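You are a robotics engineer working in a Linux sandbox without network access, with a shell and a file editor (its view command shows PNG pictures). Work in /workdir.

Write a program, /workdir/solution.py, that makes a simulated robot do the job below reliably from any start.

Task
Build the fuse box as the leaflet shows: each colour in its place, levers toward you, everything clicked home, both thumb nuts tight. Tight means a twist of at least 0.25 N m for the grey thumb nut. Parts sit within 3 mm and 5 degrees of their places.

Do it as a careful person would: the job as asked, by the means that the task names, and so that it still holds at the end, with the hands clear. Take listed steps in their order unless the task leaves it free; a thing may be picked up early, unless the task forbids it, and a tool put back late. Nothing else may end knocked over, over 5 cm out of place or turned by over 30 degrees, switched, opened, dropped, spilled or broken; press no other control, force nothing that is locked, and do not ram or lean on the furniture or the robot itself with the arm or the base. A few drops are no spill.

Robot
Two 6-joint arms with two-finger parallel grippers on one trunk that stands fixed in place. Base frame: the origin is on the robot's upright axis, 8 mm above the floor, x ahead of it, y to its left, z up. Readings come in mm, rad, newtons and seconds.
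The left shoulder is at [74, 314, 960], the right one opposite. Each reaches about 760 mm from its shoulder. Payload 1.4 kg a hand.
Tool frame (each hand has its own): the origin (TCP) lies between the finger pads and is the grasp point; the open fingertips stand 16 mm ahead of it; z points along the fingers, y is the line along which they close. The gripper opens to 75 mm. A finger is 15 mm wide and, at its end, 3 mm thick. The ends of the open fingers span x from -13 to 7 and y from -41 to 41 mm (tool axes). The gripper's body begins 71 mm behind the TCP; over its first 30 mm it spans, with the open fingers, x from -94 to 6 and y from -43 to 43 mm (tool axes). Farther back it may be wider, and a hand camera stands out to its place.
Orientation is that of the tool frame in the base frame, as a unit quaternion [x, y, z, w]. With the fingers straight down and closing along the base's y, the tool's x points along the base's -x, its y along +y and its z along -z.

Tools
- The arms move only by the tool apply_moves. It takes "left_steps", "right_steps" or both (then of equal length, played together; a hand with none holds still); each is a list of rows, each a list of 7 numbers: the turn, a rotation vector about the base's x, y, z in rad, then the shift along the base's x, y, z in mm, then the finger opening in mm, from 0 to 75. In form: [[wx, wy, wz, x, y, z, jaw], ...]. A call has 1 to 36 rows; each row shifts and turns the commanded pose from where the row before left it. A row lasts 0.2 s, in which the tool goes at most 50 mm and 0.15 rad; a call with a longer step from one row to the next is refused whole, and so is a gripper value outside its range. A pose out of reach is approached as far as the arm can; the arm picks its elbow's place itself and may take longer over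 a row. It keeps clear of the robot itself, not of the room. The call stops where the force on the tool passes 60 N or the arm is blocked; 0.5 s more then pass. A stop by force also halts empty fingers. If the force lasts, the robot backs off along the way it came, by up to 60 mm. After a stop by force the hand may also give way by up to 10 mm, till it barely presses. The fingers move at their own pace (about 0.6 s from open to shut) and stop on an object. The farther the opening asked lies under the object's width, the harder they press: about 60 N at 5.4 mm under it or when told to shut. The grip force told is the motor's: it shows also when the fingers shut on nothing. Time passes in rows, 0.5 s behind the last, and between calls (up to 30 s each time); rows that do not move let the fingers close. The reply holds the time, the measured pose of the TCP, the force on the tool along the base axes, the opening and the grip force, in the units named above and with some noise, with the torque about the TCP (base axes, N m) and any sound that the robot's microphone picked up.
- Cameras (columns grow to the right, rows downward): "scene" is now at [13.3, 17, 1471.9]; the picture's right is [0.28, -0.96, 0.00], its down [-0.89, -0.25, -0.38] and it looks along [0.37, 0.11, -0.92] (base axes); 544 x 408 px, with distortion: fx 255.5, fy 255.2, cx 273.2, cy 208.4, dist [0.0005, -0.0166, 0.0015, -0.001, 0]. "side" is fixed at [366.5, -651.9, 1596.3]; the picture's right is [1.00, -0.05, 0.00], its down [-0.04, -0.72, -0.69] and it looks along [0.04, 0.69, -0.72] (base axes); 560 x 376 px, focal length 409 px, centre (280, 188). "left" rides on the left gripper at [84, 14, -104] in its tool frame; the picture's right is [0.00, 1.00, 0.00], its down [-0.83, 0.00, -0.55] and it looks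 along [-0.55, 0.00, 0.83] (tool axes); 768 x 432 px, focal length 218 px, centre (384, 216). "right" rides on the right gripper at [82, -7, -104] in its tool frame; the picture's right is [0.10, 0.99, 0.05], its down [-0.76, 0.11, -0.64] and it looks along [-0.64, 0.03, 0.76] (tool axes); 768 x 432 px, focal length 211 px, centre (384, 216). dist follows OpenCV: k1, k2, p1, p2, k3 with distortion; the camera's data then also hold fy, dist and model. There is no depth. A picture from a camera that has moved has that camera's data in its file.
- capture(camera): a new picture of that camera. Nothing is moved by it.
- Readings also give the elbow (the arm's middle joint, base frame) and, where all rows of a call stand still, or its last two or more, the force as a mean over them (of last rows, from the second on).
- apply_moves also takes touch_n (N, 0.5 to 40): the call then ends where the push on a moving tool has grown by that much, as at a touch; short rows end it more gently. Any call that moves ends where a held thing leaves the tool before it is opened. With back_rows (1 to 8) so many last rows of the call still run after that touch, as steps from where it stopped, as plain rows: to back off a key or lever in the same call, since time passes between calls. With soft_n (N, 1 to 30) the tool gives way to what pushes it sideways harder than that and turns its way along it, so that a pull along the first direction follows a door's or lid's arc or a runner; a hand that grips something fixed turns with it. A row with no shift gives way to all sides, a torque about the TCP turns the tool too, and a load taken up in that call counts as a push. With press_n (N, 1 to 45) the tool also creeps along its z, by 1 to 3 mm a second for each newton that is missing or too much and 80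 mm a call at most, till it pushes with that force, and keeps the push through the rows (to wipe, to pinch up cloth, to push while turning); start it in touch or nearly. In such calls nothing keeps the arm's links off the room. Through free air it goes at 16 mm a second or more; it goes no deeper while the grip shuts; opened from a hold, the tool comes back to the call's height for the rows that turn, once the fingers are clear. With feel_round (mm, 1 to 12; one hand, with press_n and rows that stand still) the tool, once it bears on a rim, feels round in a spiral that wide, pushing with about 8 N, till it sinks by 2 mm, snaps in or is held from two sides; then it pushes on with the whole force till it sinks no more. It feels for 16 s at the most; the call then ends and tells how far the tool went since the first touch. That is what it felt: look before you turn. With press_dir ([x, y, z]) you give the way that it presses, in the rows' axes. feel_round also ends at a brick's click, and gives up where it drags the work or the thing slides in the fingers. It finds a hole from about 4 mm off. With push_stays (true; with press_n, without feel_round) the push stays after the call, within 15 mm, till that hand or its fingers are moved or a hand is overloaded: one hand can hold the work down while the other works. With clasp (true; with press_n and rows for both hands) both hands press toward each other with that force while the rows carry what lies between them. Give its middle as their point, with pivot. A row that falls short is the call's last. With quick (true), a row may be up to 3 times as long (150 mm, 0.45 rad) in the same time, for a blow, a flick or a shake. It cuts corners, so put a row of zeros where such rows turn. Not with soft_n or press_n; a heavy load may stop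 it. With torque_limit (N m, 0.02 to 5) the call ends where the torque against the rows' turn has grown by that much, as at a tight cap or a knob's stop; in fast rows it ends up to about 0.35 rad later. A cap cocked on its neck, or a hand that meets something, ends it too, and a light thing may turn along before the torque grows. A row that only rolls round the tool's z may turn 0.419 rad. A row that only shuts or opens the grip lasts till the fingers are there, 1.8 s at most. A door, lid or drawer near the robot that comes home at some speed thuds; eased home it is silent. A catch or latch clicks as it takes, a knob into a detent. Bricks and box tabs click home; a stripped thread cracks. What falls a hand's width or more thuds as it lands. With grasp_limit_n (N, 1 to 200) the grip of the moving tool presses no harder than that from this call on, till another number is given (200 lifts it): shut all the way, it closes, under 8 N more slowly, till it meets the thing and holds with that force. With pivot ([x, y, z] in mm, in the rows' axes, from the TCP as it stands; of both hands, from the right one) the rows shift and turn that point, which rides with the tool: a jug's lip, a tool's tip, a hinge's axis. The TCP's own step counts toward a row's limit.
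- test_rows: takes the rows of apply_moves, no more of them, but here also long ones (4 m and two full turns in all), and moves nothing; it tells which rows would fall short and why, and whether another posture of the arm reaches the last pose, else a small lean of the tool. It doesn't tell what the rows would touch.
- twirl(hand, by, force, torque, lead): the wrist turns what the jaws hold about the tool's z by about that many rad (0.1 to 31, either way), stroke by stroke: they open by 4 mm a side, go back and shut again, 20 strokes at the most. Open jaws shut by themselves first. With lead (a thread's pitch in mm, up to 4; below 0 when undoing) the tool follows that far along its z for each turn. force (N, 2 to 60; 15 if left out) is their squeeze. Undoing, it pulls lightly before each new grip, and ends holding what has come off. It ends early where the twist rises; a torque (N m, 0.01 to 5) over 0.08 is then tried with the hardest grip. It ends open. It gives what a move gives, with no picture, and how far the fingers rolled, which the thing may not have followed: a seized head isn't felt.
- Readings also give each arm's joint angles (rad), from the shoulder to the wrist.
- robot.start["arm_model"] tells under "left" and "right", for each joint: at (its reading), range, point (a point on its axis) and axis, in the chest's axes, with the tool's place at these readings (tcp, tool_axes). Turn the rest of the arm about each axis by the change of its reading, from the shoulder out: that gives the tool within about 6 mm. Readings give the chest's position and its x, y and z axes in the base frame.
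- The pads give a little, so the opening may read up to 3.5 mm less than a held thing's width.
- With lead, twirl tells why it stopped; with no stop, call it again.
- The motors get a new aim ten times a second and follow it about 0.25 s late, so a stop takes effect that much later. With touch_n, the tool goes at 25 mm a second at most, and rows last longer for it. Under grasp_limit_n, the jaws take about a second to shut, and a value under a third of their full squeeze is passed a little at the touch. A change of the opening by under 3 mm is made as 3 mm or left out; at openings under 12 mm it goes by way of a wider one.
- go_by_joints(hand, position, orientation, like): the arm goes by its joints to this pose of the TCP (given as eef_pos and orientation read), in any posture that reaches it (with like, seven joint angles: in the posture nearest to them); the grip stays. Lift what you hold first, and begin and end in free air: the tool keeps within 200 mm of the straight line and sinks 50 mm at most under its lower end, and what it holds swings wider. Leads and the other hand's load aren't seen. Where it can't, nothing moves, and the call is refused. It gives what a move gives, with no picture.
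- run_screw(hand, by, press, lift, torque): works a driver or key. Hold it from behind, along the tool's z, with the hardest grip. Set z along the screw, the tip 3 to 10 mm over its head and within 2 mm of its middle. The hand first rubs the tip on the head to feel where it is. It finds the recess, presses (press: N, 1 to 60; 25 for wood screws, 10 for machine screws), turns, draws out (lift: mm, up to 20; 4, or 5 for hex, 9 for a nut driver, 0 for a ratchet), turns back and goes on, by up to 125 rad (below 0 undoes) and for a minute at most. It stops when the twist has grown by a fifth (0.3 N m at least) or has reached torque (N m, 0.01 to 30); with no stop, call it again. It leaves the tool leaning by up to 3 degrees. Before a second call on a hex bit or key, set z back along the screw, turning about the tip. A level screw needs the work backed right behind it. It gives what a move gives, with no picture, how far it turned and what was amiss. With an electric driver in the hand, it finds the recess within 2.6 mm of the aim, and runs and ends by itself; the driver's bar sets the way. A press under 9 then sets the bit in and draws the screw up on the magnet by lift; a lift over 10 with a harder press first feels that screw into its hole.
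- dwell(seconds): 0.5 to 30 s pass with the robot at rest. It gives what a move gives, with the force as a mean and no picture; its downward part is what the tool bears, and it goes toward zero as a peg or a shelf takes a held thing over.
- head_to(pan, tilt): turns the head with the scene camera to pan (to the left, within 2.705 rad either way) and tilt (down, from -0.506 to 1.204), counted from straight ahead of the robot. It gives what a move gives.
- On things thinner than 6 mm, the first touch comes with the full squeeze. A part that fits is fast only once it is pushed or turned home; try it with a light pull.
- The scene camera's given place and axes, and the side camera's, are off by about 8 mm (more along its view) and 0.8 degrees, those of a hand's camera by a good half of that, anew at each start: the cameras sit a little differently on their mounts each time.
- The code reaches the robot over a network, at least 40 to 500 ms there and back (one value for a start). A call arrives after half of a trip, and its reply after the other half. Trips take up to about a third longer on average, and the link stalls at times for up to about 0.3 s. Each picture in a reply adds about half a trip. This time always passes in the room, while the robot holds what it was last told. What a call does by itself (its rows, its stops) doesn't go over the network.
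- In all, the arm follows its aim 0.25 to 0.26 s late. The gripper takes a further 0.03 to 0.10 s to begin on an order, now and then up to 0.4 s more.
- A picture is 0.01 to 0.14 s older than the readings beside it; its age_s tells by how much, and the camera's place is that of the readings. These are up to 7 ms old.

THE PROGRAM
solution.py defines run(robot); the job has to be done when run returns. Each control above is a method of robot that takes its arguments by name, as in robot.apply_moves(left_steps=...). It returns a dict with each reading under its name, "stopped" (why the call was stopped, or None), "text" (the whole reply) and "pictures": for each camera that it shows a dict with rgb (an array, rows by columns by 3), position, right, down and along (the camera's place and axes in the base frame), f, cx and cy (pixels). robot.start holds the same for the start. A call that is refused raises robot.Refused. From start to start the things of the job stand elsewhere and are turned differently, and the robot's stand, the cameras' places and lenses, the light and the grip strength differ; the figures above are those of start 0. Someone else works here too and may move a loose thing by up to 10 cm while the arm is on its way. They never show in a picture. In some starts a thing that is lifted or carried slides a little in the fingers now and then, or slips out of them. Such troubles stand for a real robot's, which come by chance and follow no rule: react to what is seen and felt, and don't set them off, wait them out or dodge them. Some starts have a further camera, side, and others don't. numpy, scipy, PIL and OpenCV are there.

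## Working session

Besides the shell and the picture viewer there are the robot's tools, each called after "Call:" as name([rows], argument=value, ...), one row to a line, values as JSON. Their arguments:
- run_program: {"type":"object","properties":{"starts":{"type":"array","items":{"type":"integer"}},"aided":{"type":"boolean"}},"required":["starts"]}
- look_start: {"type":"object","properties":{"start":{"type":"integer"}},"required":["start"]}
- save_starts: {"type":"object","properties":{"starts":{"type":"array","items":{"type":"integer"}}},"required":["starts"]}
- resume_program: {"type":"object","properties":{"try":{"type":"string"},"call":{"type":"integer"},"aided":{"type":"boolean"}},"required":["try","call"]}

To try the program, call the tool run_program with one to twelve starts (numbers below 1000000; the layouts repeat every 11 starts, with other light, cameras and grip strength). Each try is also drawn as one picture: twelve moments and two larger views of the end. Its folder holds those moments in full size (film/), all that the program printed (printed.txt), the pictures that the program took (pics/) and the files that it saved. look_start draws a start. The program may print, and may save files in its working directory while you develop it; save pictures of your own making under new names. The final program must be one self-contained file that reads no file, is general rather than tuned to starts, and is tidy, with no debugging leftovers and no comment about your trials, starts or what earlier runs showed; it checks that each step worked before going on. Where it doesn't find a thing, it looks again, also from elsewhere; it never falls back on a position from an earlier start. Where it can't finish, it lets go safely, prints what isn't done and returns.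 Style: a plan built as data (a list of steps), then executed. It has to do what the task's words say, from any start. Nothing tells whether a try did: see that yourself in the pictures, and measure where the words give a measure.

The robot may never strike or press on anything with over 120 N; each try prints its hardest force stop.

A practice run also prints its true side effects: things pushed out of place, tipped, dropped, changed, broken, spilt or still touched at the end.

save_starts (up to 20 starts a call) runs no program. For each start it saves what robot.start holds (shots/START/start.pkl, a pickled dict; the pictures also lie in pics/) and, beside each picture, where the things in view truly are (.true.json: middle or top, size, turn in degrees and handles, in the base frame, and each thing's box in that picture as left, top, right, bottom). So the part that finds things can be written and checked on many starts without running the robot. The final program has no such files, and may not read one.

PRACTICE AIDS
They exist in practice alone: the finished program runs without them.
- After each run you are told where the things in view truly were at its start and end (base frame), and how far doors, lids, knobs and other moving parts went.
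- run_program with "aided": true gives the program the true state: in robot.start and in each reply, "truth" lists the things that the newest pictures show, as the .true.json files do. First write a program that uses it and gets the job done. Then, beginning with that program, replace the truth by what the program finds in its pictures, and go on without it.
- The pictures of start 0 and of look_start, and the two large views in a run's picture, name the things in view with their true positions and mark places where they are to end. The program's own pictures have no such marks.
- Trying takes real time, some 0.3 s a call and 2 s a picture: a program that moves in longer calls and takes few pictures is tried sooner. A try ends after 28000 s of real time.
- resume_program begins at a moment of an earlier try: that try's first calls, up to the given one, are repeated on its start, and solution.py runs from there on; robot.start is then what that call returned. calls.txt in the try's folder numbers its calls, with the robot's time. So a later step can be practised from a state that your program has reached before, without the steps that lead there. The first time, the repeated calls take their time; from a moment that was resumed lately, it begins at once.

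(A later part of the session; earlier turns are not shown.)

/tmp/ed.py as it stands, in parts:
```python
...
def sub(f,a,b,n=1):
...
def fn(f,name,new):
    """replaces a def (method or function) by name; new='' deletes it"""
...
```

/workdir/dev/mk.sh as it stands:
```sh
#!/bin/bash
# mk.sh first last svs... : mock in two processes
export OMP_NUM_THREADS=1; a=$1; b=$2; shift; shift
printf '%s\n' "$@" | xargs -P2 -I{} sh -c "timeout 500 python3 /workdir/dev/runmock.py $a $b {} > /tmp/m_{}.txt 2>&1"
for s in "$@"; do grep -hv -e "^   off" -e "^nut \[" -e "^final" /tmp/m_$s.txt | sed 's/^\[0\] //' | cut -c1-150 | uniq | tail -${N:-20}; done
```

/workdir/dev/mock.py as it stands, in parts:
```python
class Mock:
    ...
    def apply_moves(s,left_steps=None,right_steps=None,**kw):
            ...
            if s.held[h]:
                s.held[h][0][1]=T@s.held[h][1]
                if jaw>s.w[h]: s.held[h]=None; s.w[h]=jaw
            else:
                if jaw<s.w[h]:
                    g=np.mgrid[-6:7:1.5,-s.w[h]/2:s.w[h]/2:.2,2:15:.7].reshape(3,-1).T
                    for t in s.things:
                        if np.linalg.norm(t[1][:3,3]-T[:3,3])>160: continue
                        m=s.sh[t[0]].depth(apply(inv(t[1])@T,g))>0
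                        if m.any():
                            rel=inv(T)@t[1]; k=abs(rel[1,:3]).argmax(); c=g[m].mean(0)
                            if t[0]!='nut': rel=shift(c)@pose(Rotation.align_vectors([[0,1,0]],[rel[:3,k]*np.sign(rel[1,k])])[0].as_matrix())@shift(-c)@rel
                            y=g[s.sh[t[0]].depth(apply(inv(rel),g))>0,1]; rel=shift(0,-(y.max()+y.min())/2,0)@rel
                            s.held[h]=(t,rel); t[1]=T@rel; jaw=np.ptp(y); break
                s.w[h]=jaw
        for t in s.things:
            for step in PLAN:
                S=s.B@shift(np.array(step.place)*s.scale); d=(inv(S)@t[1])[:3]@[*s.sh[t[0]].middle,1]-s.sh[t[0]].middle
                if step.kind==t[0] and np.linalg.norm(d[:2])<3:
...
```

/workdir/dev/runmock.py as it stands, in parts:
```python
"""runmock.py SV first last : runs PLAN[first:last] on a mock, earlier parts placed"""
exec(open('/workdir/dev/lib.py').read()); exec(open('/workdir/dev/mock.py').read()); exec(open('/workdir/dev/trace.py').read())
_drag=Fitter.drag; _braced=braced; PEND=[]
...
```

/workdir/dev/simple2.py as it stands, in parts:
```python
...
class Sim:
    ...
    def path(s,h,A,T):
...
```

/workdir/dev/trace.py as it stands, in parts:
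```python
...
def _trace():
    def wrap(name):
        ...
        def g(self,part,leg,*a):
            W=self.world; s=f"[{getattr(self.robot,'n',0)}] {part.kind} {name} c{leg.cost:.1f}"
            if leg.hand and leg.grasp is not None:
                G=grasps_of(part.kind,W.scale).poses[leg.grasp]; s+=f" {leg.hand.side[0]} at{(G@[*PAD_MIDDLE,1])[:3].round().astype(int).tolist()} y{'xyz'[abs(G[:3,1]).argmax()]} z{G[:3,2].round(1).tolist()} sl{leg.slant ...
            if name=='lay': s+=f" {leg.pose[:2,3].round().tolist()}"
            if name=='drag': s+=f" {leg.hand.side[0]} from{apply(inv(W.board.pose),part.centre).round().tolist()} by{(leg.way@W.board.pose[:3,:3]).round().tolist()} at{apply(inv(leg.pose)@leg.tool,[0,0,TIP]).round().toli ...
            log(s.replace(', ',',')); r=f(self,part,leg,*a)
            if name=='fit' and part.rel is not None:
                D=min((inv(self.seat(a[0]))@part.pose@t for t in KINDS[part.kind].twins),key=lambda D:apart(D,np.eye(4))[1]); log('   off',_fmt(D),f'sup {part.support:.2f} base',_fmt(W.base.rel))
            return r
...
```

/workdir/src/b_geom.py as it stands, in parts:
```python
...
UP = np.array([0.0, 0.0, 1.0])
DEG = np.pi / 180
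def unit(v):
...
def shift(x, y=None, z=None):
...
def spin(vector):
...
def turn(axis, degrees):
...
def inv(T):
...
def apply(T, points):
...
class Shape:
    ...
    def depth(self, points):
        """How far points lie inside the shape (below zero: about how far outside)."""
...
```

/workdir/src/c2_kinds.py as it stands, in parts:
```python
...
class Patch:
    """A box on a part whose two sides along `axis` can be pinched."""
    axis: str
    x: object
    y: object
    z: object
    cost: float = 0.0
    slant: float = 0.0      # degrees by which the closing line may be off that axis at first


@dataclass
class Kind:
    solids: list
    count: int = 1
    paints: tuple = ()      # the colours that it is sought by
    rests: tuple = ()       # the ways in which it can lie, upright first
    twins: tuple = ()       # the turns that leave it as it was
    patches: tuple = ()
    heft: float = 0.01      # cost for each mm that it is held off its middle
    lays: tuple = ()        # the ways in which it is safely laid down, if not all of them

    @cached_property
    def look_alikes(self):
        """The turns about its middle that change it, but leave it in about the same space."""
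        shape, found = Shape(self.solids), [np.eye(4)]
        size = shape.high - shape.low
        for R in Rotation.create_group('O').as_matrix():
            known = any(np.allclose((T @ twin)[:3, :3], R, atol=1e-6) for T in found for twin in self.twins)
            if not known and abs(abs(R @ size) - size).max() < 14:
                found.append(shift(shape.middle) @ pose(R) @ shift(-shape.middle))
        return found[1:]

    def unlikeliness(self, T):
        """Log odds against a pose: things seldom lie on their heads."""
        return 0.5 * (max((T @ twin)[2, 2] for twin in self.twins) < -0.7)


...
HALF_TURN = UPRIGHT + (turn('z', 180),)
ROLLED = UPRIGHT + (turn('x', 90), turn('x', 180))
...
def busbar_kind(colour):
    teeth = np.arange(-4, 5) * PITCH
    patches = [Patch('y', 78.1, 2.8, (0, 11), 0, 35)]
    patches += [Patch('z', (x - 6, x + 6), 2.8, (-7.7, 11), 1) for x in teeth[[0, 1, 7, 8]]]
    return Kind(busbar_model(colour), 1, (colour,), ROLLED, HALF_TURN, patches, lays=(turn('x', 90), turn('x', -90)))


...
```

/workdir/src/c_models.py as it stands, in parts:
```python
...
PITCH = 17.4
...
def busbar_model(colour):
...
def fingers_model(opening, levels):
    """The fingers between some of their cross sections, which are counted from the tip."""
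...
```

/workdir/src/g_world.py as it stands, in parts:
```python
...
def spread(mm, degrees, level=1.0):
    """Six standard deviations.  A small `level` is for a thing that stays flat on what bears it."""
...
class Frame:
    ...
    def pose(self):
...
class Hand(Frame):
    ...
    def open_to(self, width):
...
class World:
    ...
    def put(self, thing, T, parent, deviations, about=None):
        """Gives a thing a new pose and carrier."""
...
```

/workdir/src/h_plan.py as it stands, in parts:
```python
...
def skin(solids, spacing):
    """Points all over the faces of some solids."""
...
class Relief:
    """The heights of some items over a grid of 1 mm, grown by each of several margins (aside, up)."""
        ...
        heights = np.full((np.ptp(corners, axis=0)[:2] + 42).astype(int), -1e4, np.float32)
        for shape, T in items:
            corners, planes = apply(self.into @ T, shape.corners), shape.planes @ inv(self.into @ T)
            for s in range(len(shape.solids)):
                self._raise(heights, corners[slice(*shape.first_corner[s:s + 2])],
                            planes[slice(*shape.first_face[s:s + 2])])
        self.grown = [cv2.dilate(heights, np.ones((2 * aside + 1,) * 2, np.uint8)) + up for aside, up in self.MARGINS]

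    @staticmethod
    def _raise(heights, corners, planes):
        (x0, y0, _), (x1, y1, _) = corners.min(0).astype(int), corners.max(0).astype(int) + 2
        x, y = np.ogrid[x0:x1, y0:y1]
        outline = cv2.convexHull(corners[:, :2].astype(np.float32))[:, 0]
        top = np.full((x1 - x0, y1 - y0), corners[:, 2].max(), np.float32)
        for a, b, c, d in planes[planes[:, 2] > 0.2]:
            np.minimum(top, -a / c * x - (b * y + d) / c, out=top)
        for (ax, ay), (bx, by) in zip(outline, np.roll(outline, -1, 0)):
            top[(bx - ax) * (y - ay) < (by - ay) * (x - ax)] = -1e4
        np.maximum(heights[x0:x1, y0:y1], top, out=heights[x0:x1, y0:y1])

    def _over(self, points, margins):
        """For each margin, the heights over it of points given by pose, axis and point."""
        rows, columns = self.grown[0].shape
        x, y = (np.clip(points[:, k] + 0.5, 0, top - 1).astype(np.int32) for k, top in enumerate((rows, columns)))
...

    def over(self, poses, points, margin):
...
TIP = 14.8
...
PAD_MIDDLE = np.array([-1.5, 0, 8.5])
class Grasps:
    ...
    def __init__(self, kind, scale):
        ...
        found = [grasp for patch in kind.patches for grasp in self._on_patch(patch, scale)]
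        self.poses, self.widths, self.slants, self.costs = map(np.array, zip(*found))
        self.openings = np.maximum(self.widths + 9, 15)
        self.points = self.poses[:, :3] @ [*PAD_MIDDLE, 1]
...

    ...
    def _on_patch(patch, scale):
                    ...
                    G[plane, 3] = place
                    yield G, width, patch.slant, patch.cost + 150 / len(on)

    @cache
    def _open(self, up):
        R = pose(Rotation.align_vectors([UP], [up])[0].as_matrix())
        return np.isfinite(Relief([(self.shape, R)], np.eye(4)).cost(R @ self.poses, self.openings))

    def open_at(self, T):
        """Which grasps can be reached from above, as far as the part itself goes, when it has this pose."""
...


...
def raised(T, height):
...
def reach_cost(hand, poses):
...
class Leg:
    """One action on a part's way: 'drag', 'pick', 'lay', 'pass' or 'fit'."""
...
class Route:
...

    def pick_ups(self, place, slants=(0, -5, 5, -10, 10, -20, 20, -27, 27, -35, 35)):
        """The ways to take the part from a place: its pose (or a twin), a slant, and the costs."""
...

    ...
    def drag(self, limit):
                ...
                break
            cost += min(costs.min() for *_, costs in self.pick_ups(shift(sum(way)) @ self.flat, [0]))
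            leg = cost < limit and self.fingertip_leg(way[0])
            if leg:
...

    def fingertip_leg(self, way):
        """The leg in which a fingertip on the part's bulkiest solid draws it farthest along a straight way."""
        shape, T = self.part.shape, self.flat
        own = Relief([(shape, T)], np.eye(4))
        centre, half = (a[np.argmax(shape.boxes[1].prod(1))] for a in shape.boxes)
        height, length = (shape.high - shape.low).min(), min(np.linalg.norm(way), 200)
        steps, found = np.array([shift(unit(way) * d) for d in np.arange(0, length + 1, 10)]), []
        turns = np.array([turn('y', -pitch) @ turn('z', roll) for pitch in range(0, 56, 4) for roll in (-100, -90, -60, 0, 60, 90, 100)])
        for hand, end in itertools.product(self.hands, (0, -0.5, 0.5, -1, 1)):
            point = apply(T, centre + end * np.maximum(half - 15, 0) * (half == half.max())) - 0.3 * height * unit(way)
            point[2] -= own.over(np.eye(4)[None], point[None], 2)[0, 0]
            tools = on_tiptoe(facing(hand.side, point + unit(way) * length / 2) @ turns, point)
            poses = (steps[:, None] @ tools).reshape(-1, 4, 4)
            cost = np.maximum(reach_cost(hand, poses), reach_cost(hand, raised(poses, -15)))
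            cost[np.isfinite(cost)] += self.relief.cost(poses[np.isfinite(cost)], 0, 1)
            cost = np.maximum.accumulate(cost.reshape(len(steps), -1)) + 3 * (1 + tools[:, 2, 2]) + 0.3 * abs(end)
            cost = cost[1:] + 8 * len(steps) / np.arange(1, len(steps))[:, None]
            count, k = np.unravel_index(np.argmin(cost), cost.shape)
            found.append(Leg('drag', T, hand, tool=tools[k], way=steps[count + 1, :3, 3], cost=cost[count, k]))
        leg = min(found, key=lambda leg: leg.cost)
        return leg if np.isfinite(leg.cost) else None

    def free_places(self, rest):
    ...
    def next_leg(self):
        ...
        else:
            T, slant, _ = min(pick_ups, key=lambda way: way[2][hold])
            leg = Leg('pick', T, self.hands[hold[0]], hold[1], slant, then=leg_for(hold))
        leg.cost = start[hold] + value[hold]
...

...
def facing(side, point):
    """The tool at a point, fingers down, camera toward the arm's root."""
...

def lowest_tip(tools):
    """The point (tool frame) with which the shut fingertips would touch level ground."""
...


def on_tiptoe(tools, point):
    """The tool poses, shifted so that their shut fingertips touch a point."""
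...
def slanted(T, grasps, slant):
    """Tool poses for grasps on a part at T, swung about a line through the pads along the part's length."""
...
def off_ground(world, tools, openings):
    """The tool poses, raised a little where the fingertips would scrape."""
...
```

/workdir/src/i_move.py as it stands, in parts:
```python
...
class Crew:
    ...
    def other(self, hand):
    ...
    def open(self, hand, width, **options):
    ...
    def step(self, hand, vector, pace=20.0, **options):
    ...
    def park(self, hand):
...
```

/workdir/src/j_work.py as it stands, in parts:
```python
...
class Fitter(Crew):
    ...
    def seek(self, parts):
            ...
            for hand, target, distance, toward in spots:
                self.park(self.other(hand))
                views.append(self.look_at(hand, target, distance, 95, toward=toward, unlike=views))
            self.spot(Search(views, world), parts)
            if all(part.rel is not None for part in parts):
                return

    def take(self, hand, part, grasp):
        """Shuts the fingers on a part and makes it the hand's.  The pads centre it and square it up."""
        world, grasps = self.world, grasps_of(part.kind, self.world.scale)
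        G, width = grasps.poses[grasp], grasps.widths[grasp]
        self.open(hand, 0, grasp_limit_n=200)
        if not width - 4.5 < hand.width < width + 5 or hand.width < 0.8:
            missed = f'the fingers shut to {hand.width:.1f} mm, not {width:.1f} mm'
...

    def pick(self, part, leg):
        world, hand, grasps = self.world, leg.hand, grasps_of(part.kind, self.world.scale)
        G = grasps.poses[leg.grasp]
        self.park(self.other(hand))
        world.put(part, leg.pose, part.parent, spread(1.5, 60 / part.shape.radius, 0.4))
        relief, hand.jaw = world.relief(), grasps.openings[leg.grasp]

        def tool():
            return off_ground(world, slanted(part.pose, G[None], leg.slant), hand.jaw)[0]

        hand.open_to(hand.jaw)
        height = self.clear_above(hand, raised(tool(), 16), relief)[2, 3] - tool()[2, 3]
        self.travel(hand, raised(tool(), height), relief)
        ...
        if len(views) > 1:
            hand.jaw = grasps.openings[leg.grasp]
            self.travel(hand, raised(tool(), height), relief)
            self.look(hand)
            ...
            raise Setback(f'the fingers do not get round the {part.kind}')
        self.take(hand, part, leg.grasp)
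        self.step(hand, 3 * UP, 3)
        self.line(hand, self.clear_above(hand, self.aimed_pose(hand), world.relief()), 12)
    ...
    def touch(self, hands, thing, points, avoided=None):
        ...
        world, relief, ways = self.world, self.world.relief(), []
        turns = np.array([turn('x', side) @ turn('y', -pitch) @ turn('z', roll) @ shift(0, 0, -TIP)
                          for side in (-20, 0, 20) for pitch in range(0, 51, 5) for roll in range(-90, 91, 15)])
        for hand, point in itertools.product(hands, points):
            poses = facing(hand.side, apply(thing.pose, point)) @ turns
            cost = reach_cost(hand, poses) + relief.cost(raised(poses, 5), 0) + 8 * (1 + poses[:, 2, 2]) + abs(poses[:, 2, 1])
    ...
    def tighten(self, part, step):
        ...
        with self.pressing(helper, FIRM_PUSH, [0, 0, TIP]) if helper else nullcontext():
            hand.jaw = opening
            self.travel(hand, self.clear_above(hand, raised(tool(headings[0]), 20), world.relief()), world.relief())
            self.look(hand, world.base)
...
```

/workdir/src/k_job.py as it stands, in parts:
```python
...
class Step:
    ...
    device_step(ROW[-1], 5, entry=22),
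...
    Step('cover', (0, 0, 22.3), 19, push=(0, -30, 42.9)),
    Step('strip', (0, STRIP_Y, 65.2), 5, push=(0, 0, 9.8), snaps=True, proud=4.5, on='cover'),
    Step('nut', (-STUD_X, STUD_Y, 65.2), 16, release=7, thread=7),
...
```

View /workdir/v/a.png

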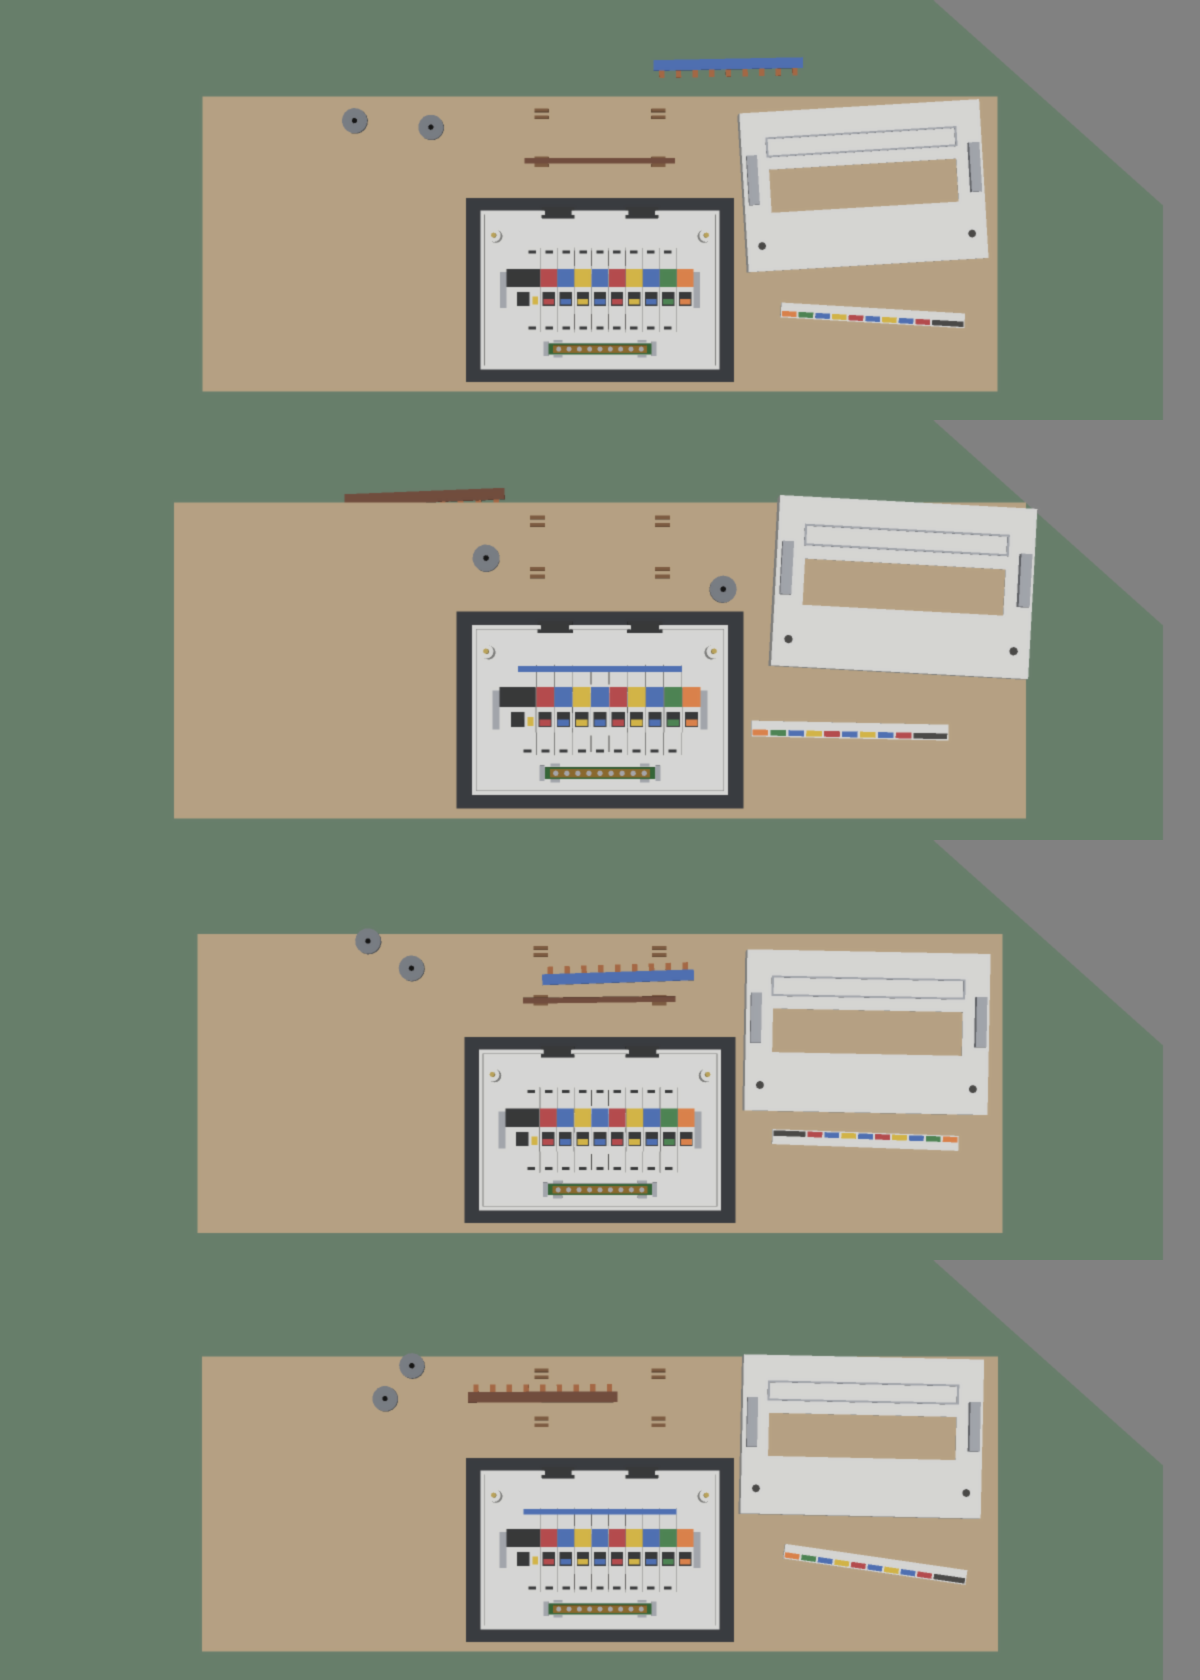

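```bash
cd /workdir && cat > /tmp/e.py <<'EOF'
import sys; sys.path.insert(0,'/workdir/dev')
from ed import *
sub('c2_kinds',"    lays: tuple = ()        # the ways in which it is safely laid down, if not all of them\n","    lays: tuple = ()        # the ways in which it is safely laid down, if not all of them\n    gaps: tuple = ()        # of a comb, whose teeth can be pinched in pairs\n")
sub('c2_kinds',"    return Kind(busbar_model(colour), 1, (colour,), ROLLED, HALF_TURN, patches, lays=(turn('x', 90), turn('x', -90)))","    return Kind(busbar_model(colour), 1, (colour,), ROLLED, HALF_TURN, patches,\n                lays=(turn('x', 90), turn('x', -90)), gaps=tuple(teeth[1:] - PITCH / 2))")
sub('h_plan',"""        self.poses, self.widths, self.slants, self.costs = map(np.array, zip(*found))
""","""        teeth = [grasp for x in kind.gaps for grasp in self._on_teeth(x, scale)]
        self.poses, self.widths, self.slants, self.costs = map(np.array, zip(*found, *teeth))
        self.by_teeth = np.arange(len(self.poses)) >= len(found)
""")
sub('h_plan',"""    @cache
    def _open(self, up):""",'''    @staticmethod
    def _on_teeth(x, scale):
        """Fingertips beside two teeth of a comb that lies flat, just clear of the ground and of its back."""
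        for lean, heading in itertools.product(range(16, 46, 3), (90, -90)):
            T = turn('z', heading) @ turn('y', 180 - lean)
            _, y, z = apply(T, skin(fingers_model(0, [0]), 0.5)).T
            T = shift(x * scale, 2.2 - y[z < z.min() + 5.2].min(), 0.5 - 2.8 * scale - z.min()) @ T
            yield turn('x', -90) @ T, (PITCH + 5.6) * scale, 0, 7.0

    @cache
    def _open(self, up):''')
sub('j_work',"        self.open(hand, 0, grasp_limit_n=200)\n        if not width - 4.5","        self.open(hand, 0, grasp_limit_n=20 if grasps.by_teeth[grasp] else 200)\n        if not width - 4.5")
sub('j_work',"""        self.take(hand, part, leg.grasp)
        self.step(hand, 3 * UP, 3)""","""        if grasps.by_teeth[leg.grasp]:
            self.step(hand, 3.5 * part.pose[:3, 2] - 2.5 * UP, 2)
        self.take(hand, part, leg.grasp)
        self.step(hand, 3 * UP, 3)""")
sub('k_job',"""    Step('blue busbar', (0, 39.1, 48.8), 9, push=(0, 0, 11)),
    Step('brown busbar', (0, -39.1, 48.8), 9, push=(0, 0, 11)),
""","""    Step('brown busbar', (0, -39.1, 48.8), 9, push=(0, 0, 11)),
    Step('blue busbar', (0, 39.1, 48.8), 9, push=(0, 0, 11)),
""")
EOF
python3 /tmp/e.py; dev/mk.sh 13 15 9_5 12_7 17_0 14_2 15_1 11_9 17_3
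```

```text
brown busbar: no way to bring it is found
FAILED brown busbar
blue busbar drag c24.9 r from[-17.0,225.0,-8.0] by[-120.0,-0.0,0.0] at[61.0,4.0,4.0] lean44
blue busbar drag c22.9 r from[-137.0,225.0,-8.0] by[-20.0,-0.0,0.0] at[61.0,4.0,4.0] lean44
blue busbar drag c22.5 l from[-157.0,225.0,-8.0] by[-190.0,0.0,0.0] at[-62.0,7.0,2.0] lean52
blue busbar drag c19.2 l from[-347.0,225.0,-8.0] by[-140.0,0.0,0.0] at[1.0,4.0,4.0] lean48
blue busbar drag c16.8 l from[-487.0,225.0,-8.0] by[0.0,-200.0,0.0] at[30.0,5.0,2.0] lean52
blue busbar pick c20.9 l at[-67,-4,2] yz z[0.0,1.0,0.0] sl0 lean0
blue busbar hand_over c0.0 r at[0,0,9] yy z[-0.3,0.0,-1.0] sl0.0 lean69
blue busbar fit c0.5
start 9_5 calls 82 pics 50 time 38
brown busbar pick c6.3 l at[0,0,9] yy z[-0.3,0.0,-1.0] sl-20 lean15
brown busbar fit c0.0
blue busbar drag c25.5 r from[129.0,223.0,-8.0] by[-10.0,0.0,0.0] at[59.0,4.0,7.0] lean44
blue busbar: no way to bring it is found
blue busbar drag c25.5 r from[135.0,223.0,-8.0] by[-10.0,0.0,0.0] at[59.0,4.0,7.0] lean44
blue busbar: no way to bring it is found
FAILED blue busbar
start 12_7 calls 53 pics 34 time 52
brown busbar pick c4.1 l at[47,0,10] yy z[-0.3,0.0,-1.0] sl-5 lean14
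brown busbar fit c0.0
blue busbar pick c34.4 l at[-9,7,-9] yx z[0.0,-0.9,-0.5] sl0 lean28
blue busbar: the fingers shut to 32.0 mm, not 23.0 mm
blue busbar pick c35.2 l at[-61,7,-9] yx z[0.0,-0.9,-0.5] sl0 lean28
blue busbar: the blue busbar is not where it was
blue busbar pick c35.7 l at[9,6,-9] yx z[0.0,-0.9,-0.4] sl0 lean25
blue busbar: the fingers shut to 32.0 mm, not 23.0 mm
blue busbar pick c36.6 l at[-44,6,-9] yx z[0.0,-0.9,-0.4] sl0 lean25
blue busbar: the fingers shut to 32.0 mm, not 23.0 mm
blue busbar pick c37.8 l at[-26,7,-10] yx z[0.0,-0.8,-0.6] sl0 lean40
blue busbar: the fingers shut to 32.0 mm, not 23.0 mm
FAILED blue busbar
start 17_0 calls 71 pics 41 time 25
brown busbar pick c2.1 l at[0,0,7] yy z[0.0,0.0,-1.0] sl5 lean2
brown busbar fit c0.0
blue busbar pick c30.8 l at[53,-4,2] yz z[0.0,1.0,0.0] sl0 lean0
blue busbar lay c0.0 [312.0,-80.0]
blue busbar pick c20.4 r at[71,-4,2] yz z[0.0,1.0,0.0] sl0 lean0
blue busbar hand_over c0.0 l at[0,0,9] yy z[0.3,0.0,-1.0] sl0.0 lean49
blue busbar fit c0.3
start 14_2 calls 67 pics 37 time 16
brown busbar: no way to bring it is found
brown busbar pick c12.1 l at[-72,0,10] yy z[0.3,0.0,-1.0] sl-20 lean16
brown busbar fit c2.4
blue busbar pick c5.4 l at[0,0,7] yy z[0.0,0.0,-1.0] sl20 lean3
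blue busbar fit c0.0
start 15_1 calls 42 pics 28 time 15
brown busbar pick c35.6 l at[-68,8,2] yz z[0.7,-0.7,0.0] sl0 lean45
brown busbar hand_over c0.0 r at[68,0,10] yy z[-0.7,0.0,-0.7] sl0.0 lean68
brown busbar fit c7.2
blue busbar drag c25.9 l from[43.0,207.0,-8.0] by[-200.0,-0.0,0.0] at[59.0,4.0,7.0] lean28
blue busbar drag c22.5 l from[-157.0,207.0,-8.0] by[-200.0,-0.0,0.0] at[-32.0,4.0,7.0] lean28
blue busbar drag c19.2 l from[-357.0,207.0,-8.0] by[-140.0,-0.0,0.0] at[-66.0,5.0,9.0] lean40
blue busbar drag c16.9 l from[-497.0,207.0,-8.0] by[-0.0,-120.0,0.0] at[-64.0,5.0,11.0] lean40
blue busbar pick c33.0 l at[51,-5,2] yz z[-0.3,1.0,0.0] sl0 lean15
blue busbar lay c0.0 [331.0,-21.0]
blue busbar pick c20.7 r at[51,-4,2] yz z[0.0,1.0,0.0] sl0 lean0
blue busbar hand_over c0.0 l at[0,0,9] yy z[0.3,0.0,-1.0] sl0.0 lean49
blue busbar fit c0.3
start 11_9 calls 121 pics 56 time 30
brown busbar pick c8.2 r at[23,0,9] yy z[0.0,0.0,-1.0] sl-20 lean5
brown busbar fit c0.0
blue busbar: no way to bring it is found
FAILED blue busbar
start 17_3 calls 39 pics 28 time 21
```

```bash
cd /workdir && cat > /tmp/e.py <<'EOF'
import sys; sys.path.insert(0,'/workdir/dev')
from ed import *
sub('c2_kinds',"    slant: float = 0.0      # degrees by which the closing line may be off that axis at first\n","    skews: str = ''         # an axis about which the fingers may be askew at first, as the part will follow\n")
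sub('c2_kinds',"(0, 11), 0, 35)]","(0, 11), 0, 'x')]")
sub('c2_kinds',"(-7.7, 11), 1)","(-7.7, 11), 1, 'y')")
sub('h_plan',"self.poses, self.widths, self.slants, self.costs","self.poses, self.widths, self.skews, self.costs")
sub('h_plan',"yield G, width, patch.slant,","yield G, width, patch.skews,")
sub('h_plan',"(PITCH + 5.6) * scale, 0, 7.0","(PITCH + 5.6) * scale, '', 9.0")
sub('h_plan',"    slant: float = 0.0\n    tool: np.ndarray = None     # the tool's pose on it, and the way by which it is dragged\n    way: np.ndarray = None\n","    skew: float = 0.0\n    tool: np.ndarray = None     # the tool's pose on it, and the way by which it is dragged\n    way: np.ndarray = None\n")
fn('h_plan','slanted','')
sub('h_plan','''    def open_at(self, T):''','''    def askew(self, T, degrees):
        """Tool poses and openings for a part at T, swung about a line through the pads where that is allowed."""
        tools, pads = T @ self.poses, apply(T, self.points)
        for axis, direction in zip('xy', T[:3].T):
            some = self.skews == axis
            tools[some, :3, :3] = spin(direction * degrees * DEG) @ tools[some, :3, :3]
        tools[:, :3, 3] = pads - tools[:, :3, :3] @ PAD_MIDDLE
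        return tools, self.openings + (self.skews == 'y') * 14 * abs(np.tan(degrees * DEG))

    def open_at(self, T):''')
fn('h_plan','at','''
    def at(self, T, relief, skew=None):
        """The cost of each hold when the part has this pose."""
        cost, some = np.full((2, len(self.poses)), np.inf), self.grasps.open_at(T)
        tools, openings = T @ self.poses, self.grasps.openings
        if skew is not None:
            tools, openings = self.grasps.askew(T, skew)
            tools, some = off_ground(self.world, tools, openings), some & ((self.grasps.skews != '') | (skew == 0))
        if self.held:
            own = tools[self.held[1]]
            some[self.held[1]] = own[2, 2] < -0.1 and abs(own[2, 1]) < 0.45
        some = np.flatnonzero(some)
        for i, hand in enumerate(self.hands):
            cost[i, some] = np.maximum(reach_cost(hand, tools[some]), reach_cost(hand, raised(tools[some], 35)))
        if relief:
            some = np.flatnonzero(np.isfinite(cost).any(0))
            cost[:, some] += np.maximum(relief.cost(tools[some], openings[some]), relief.cost(tools[some], self.grasps.widths[some]))
        return cost + 1.5 * (1 + tools[:, 2, 2])
''')
fn('h_plan','pick_ups','''
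    def pick_ups(self, place, skews=(0, -6, 6, -13, 13, -20, 20, -27, 27, -34, 34)):
        """The ways to take the part from a place: its pose (or a twin), a skew, and the costs."""
        return [(place @ twin, skew, self.at(place @ twin, self.relief, skew) + self.taking + skew ** 2 / 100)
                for twin in self.kind.twins for skew in (skews if any(self.grasps.skews) else [0])]
''')
sub('h_plan',"self.pick_ups(shift(sum(way)) @ self.flat, [0])","self.pick_ups(shift(sum(way)) @ self.flat, (0, -20, 20))")
sub('h_plan',"""            T, slant, _ = min(pick_ups, key=lambda way: way[2][hold])
            leg = Leg('pick', T, self.hands[hold[0]], hold[1], slant, then""","""            T, skew, _ = min(pick_ups, key=lambda way: way[2][hold])
            leg = Leg('pick', T, self.hands[hold[0]], hold[1], skew, then""")
fn('h_plan','fingertip_leg','''
    def fingertip_leg(self, way):
        """The leg in which a fingertip on the part's bulkiest solid draws it farthest along a straight way."""
        shape, T, legs = self.part.shape, self.flat, []
        centre, half = (a[np.argmax(shape.boxes[1].prod(1))] for a in shape.boxes)
        length, ahead = min(np.linalg.norm(way), 200), unit(way)
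        points = np.unique(centre + np.outer(np.linspace(-1, 1, 9), np.maximum(half - 13.5, 0) * (half == half.max())), axis=0)
        points = apply(T, points) - 0.3 * (shape.high - shape.low).min() * ahead     # so that it does not tip over
        points[:, 2] -= Relief([(shape, T)], np.eye(4)).over(np.eye(4)[None], points, 2)[0]
        for hand in self.hands:
            tools = np.vstack([on_tiptoe(facing(hand.side, point + ahead * length / 3) @ LEANS, point) for point in points])
            costs = np.zeros(len(tools))
            for distance in np.arange(0, length + 1, 10):
                poses = shift(ahead * distance) @ tools
                cost = np.maximum(reach_cost(hand, poses), reach_cost(hand, raised(poses, -12))) + 3 * (1 + tools[:, 2, 2])
                cost[np.isfinite(cost)] += self.relief.cost(poses[np.isfinite(cost)], 0, 1)
                tools, costs = tools[np.isfinite(cost)], np.maximum(cost, costs)[np.isfinite(cost)]
                tools, costs = tools[np.argsort(costs)[:600]], np.sort(costs)[:600]
                if distance and len(costs):
                    legs.append(Leg('drag', T, hand, tool=tools[0], way=ahead * distance, cost=costs[0] + 8 * length / distance))
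        return min(legs, key=lambda leg: leg.cost, default=None)
''')
sub('h_plan','''def lowest_tip(tools):''','''LEANS = np.array([turn('x', side) @ turn('y', -pitch) @ turn('z', roll) for side in (0, -12, 12, -24, 24)
                  for pitch in range(0, 57, 4) for roll in range(-105, 106, 15)])      # of a tool that faces a point


def lowest_tip(tools):''')
sub('j_work',"""        turns = np.array([turn('x', side) @ turn('y', -pitch) @ turn('z', roll) @ shift(0, 0, -TIP)
                          for side in (-20, 0, 20) for pitch in range(0, 51, 5) for roll in range(-90, 91, 15)])
""","")
sub('j_work',"apply(thing.pose, point)) @ turns","apply(thing.pose, point)) @ LEANS @ shift(0, 0, -TIP)")
sub('j_work',"""        G = grasps.poses[leg.grasp]
        self.park(self.other(hand))
        world.put(part, leg.pose, part.parent, spread(1.5, 60 / part.shape.radius, 0.4))
        relief, hand.jaw = world.relief(), grasps.openings[leg.grasp]

        def tool():
            return off_ground(world, slanted(part.pose, G[None], leg.slant), hand.jaw)[0]

        hand.open_to(hand.jaw)
""","""        self.park(self.other(hand))
        world.put(part, leg.pose, part.parent, spread(1.5, 60 / part.shape.radius, 0.4))
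        relief, opening = world.relief(), grasps.askew(part.pose, leg.skew)[1][leg.grasp]

        def tool():
            return off_ground(world, *grasps.askew(part.pose, leg.skew))[leg.grasp]

        hand.jaw = opening
        hand.open_to(opening)
""")
sub('j_work',"            hand.jaw = grasps.openings[leg.grasp]\n","            hand.jaw = opening\n")
sub('/workdir/dev/trace.py',"sl{leg.slant}","sk{leg.skew}")
sub('/workdir/dev/mock.py',"""                        m=s.sh[t[0]].depth(apply(inv(t[1])@T,g))>0
""","""                        m=s.sh[t[0]].depth(apply(inv(t[1])@T,g))>0
                        if m.any() and 'busbar' in t[0] and abs(T[:3,1]@t[1][:3,0])>.95: s.held[h]=(t,inv(T)@raised(t[1],-2.5)@shift(0,0,1.5)); jaw=23*s.scale; break
""")
EOF
python3 /tmp/e.py; dev/mk.sh 13 15 9_5 12_7 17_0 15_1 11_9 17_3
```

```text
brown busbar: no way to bring it is found
FAILED brown busbar
blue busbar drag c24.9 r from[-17.0,225.0,-8.0] by[-120.0,-0.0,0.0] at[61.0,4.0,5.0] lean41
blue busbar drag c22.9 r from[-137.0,225.0,-8.0] by[-60.0,0.0,0.0] at[58.0,6.0,8.0] lean52
blue busbar drag c21.9 l from[-197.0,225.0,-8.0] by[-200.0,0.0,0.0] at[-54.0,6.0,5.0] lean52
blue busbar drag c18.5 l from[-397.0,225.0,-8.0] by[-100.0,0.0,0.0] at[48.0,4.0,4.0] lean48
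blue busbar drag c16.9 l from[-497.0,225.0,-8.0] by[-0.0,-200.0,0.0] at[46.0,5.0,2.0] lean53
blue busbar pick c21.0 l at[-67,-4,2] yz z[0.0,1.0,0.0] sk0 lean0
blue busbar hand_over c0.0 r at[0,0,9] yy z[-0.3,0.0,-1.0] sk0.0 lean69
blue busbar fit c0.5
start 9_5 calls 82 pics 50 time 52
brown busbar pick c6.4 l at[0,0,9] yy z[-0.3,0.0,-1.0] sk-20 lean15
brown busbar fit c0.0
blue busbar drag c26.1 l from[129.0,223.0,-8.0] by[-150.0,0.0,0.0] at[55.0,6.0,3.0] lean52
blue busbar drag c23.7 l from[-21.0,223.0,-8.0] by[-200.0,0.0,0.0] at[59.0,4.0,7.0] lean36
blue busbar pick c30.6 l at[-42,7,-7] yx z[0.0,-0.8,0.6] sk0 lean37
blue busbar hand_over c0.0 r at[22,0,8] yy z[-0.3,0.0,-1.0] sk0.0 lean64
blue busbar: there is no free way for the left hand
blue busbar fit c4.5
blue busbar: there is no free way for the left hand
blue busbar fit c4.5
blue busbar: there is no free way for the left hand
blue busbar fit c4.5
blue busbar: there is no free way for the left hand
blue busbar fit c4.5
blue busbar: there is no free way for the left hand
FAILED blue busbar
start 12_7 calls 53 pics 29 time 32
brown busbar pick c4.1 l at[47,0,10] yy z[-0.3,0.0,-1.0] sk0 lean14
brown busbar fit c0.0
blue busbar pick c34.7 l at[52,-5,2] yz z[0.3,1.0,0.0] sk13 lean15
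blue busbar lay c0.0 [312.0,0.0]
blue busbar pick c20.5 r at[70,-4,2] yz z[0.0,1.0,0.0] sk0 lean0
blue busbar hand_over c0.0 l at[0,0,9] yy z[0.3,0.0,-1.0] sk0.0 lean49
blue busbar fit c0.3
start 17_0 calls 70 pics 37 time 17
brown busbar: no way to bring it is found
brown busbar pick c12.1 l at[-72,0,10] yy z[0.3,0.0,-1.0] sk-20 lean16
brown busbar fit c2.4
blue busbar pick c4.4 l at[0,0,7] yy z[0.0,0.0,-1.0] sk13 lean3
blue busbar fit c0.0
start 15_1 calls 42 pics 28 time 15
brown busbar pick c33.5 l at[68,-7,2] yz z[-0.5,0.9,0.0] sk-13 lean30
brown busbar hand_over c0.0 r at[-68,0,10] yy z[0.7,0.0,-0.7] sk0.0 lean63
brown busbar fit c7.2
blue busbar drag c25.9 l from[43.0,207.0,-8.0] by[-200.0,-0.0,0.0] at[45.0,4.0,7.0] lean28
blue busbar drag c22.5 l from[-157.0,207.0,-8.0] by[-200.0,-0.0,0.0] at[-33.0,4.0,7.0] lean28
blue busbar drag c19.2 l from[-357.0,207.0,-8.0] by[-140.0,-0.0,0.0] at[-66.0,4.0,7.0] lean38
blue busbar drag c16.9 l from[-497.0,207.0,-8.0] by[-0.0,-120.0,0.0] at[-65.0,5.0,12.0] lean40
blue busbar pick c33.0 l at[51,-5,2] yz z[-0.3,1.0,0.0] sk0 lean15
blue busbar lay c0.0 [331.0,-21.0]
blue busbar pick c20.7 r at[51,-4,2] yz z[0.0,1.0,0.0] sk0 lean0
blue busbar hand_over c0.0 l at[0,0,9] yy z[0.3,0.0,-1.0] sk0.0 lean49
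blue busbar fit c0.3
start 11_9 calls 113 pics 56 time 42
brown busbar pick c6.2 r at[-45,0,10] yy z[0.3,0.0,-1.0] sk-13 lean17
brown busbar fit c0.0
blue busbar: no way to bring it is found
FAILED blue busbar
start 17_3 calls 39 pics 28 time 21
```

```bash
cd /workdir && wc src/*.py dev/*.py dev/*.sh exp/*.py 2>/dev/null; ls dev dev/exp 2>/dev/null; cat dev/mk.sh; cat dev/tr.sh
```

```text
    20    140    847 src/a_head.py
   159    783   5993 src/b_geom.py
    81    519   3845 src/c2_kinds.py
   132    952   6640 src/c_models.py
   237   1578  13207 src/d_see.py
    79    612   4033 src/e_arm.py
   265   1997  16176 src/f_find.py
   298   1583  14052 src/g_world.py
   463   3172  25375 src/h_plan.py
   308   1936  16633 src/i_move.py
   476   2523  24045 src/j_work.py
    50    299   2279 src/k_job.py
    45    107   4786 dev/ba.py
    51    176   3219 dev/base.py
    13     73    723 dev/build.py
    31     96   1905 dev/bundle.py
     4     16    286 dev/cache9.py
    21     75   1336 dev/cal9.py
    18    113   1015 dev/ckpt.py
    28     93   1587 dev/col9.py
    28    102   1513 dev/comp.py
    17     62    980 dev/comp2.py
    22     82   1165 dev/data8.py
    65    322   4658 dev/det.py
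    47    174   2885 dev/det8.py
    37    158   2633 dev/det9.py
    12     74    769 dev/ed.py
    36    137   2373 dev/far.py
    25    176   1298 dev/find0.py
    51    250   3355 dev/fit.py
    64    253   3818 dev/fit8.py
    30    122   2020 dev/init8.py
    19     52   1014 dev/kin.py
   119    568   8183 dev/lib.py
    34    143   2009 dev/lib_old.py
    65    238   4424 dev/mock.py
    65    173   6751 dev/models0.py
     1      2     60 dev/q.py
    22    141   1162 dev/rec.py
    29    105   1788 dev/refit.py
    29    132   2059 dev/runmock.py
    25    100   1699 dev/simple.py
    37    160   2318 dev/simple2.py
    32    115   1577 dev/sv.py
    43    183   1866 dev/tail.py
    25    102   1646 dev/trace.py
    54    243   4042 dev/tune.py
     5     65    374 dev/mk.sh
     4     44    288 dev/tr.sh
     6     29    258 exp/all.py
     4     17    186 exp/e1.py
    10     22    506 exp/e2.py
     5     25    228 exp/mix.py
    27     75   1585 exp/room.py
  3873  21489 219472 total
dev:
ba.py
base.py
build.py
bundle.py
c9_0.pkl
c9_1.pkl
c9_10.pkl
c9_2.pkl
c9_3.pkl
c9_4.pkl
c9_5.pkl
c9_6.pkl
c9_7.pkl
c9_8.pkl
c9_9.pkl
cache9.py
cal.pkl
cal2.pkl
cal9.py
ckpt.py
col1.pkl
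col10.pkl
col3.pkl
col4.pkl
col6.pkl
col7.pkl
col9.py
comp.py
comp2.py
data8.py
det.py
det8.py
det9.py
ed.py
f9_0.pkl
f9_1.pkl
f9_10.pkl
f9_2.pkl
f9_3.pkl
f9_4.pkl
f9_5.pkl
f9_6.pkl
f9_7.pkl
f9_8.pkl
f9_9.pkl
far.py
find0.py
fit.py
fit8.py
found1.pkl
found10.pkl
found3.pkl
found4.pkl
found6.pkl
found7.pkl
init8.py
kin.py
lib.py
lib_old.py
mk.sh
mock.py
models0.py
params.pkl
q.py
rec.py
refit.py
rf11_4.pkl
rf11_9.pkl
rf12_4.pkl
rf12_7.pkl
runmock.py
simple.py
simple2.py
st1.pkl
st10.pkl
st3.pkl
st4.pkl
st6.pkl
st7.pkl
sv
sv.py
tail.py
tr.sh
trace.py
tune.py
#!/bin/bash
# mk.sh first last svs... : mock in two processes
export OMP_NUM_THREADS=1; a=$1; b=$2; shift; shift
printf '%s\n' "$@" | xargs -P2 -I{} sh -c "timeout 500 python3 /workdir/dev/runmock.py $a $b {} > /tmp/m_{}.txt 2>&1"
for s in "$@"; do grep -hv -e "^   off" -e "^nut \[" -e "^final" /tmp/m_$s.txt | sed 's/^\[0\] //' | cut -c1-150 | uniq | tail -${N:-20}; done
#!/bin/sh
# tr.sh RUN STARTS... : only troubles, with the line before
r=$1; shift
for s in "$@"; do echo "== $s"; grep -B1 -E '!!|##|missing \[.+\]' --no-group-separator /workdir/runs/0${r}_start$s/trace.txt | grep -v "^   off" | cut -c1-${W:-170} | awk '!s[$0]++' | head -${N:-40}; done
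```

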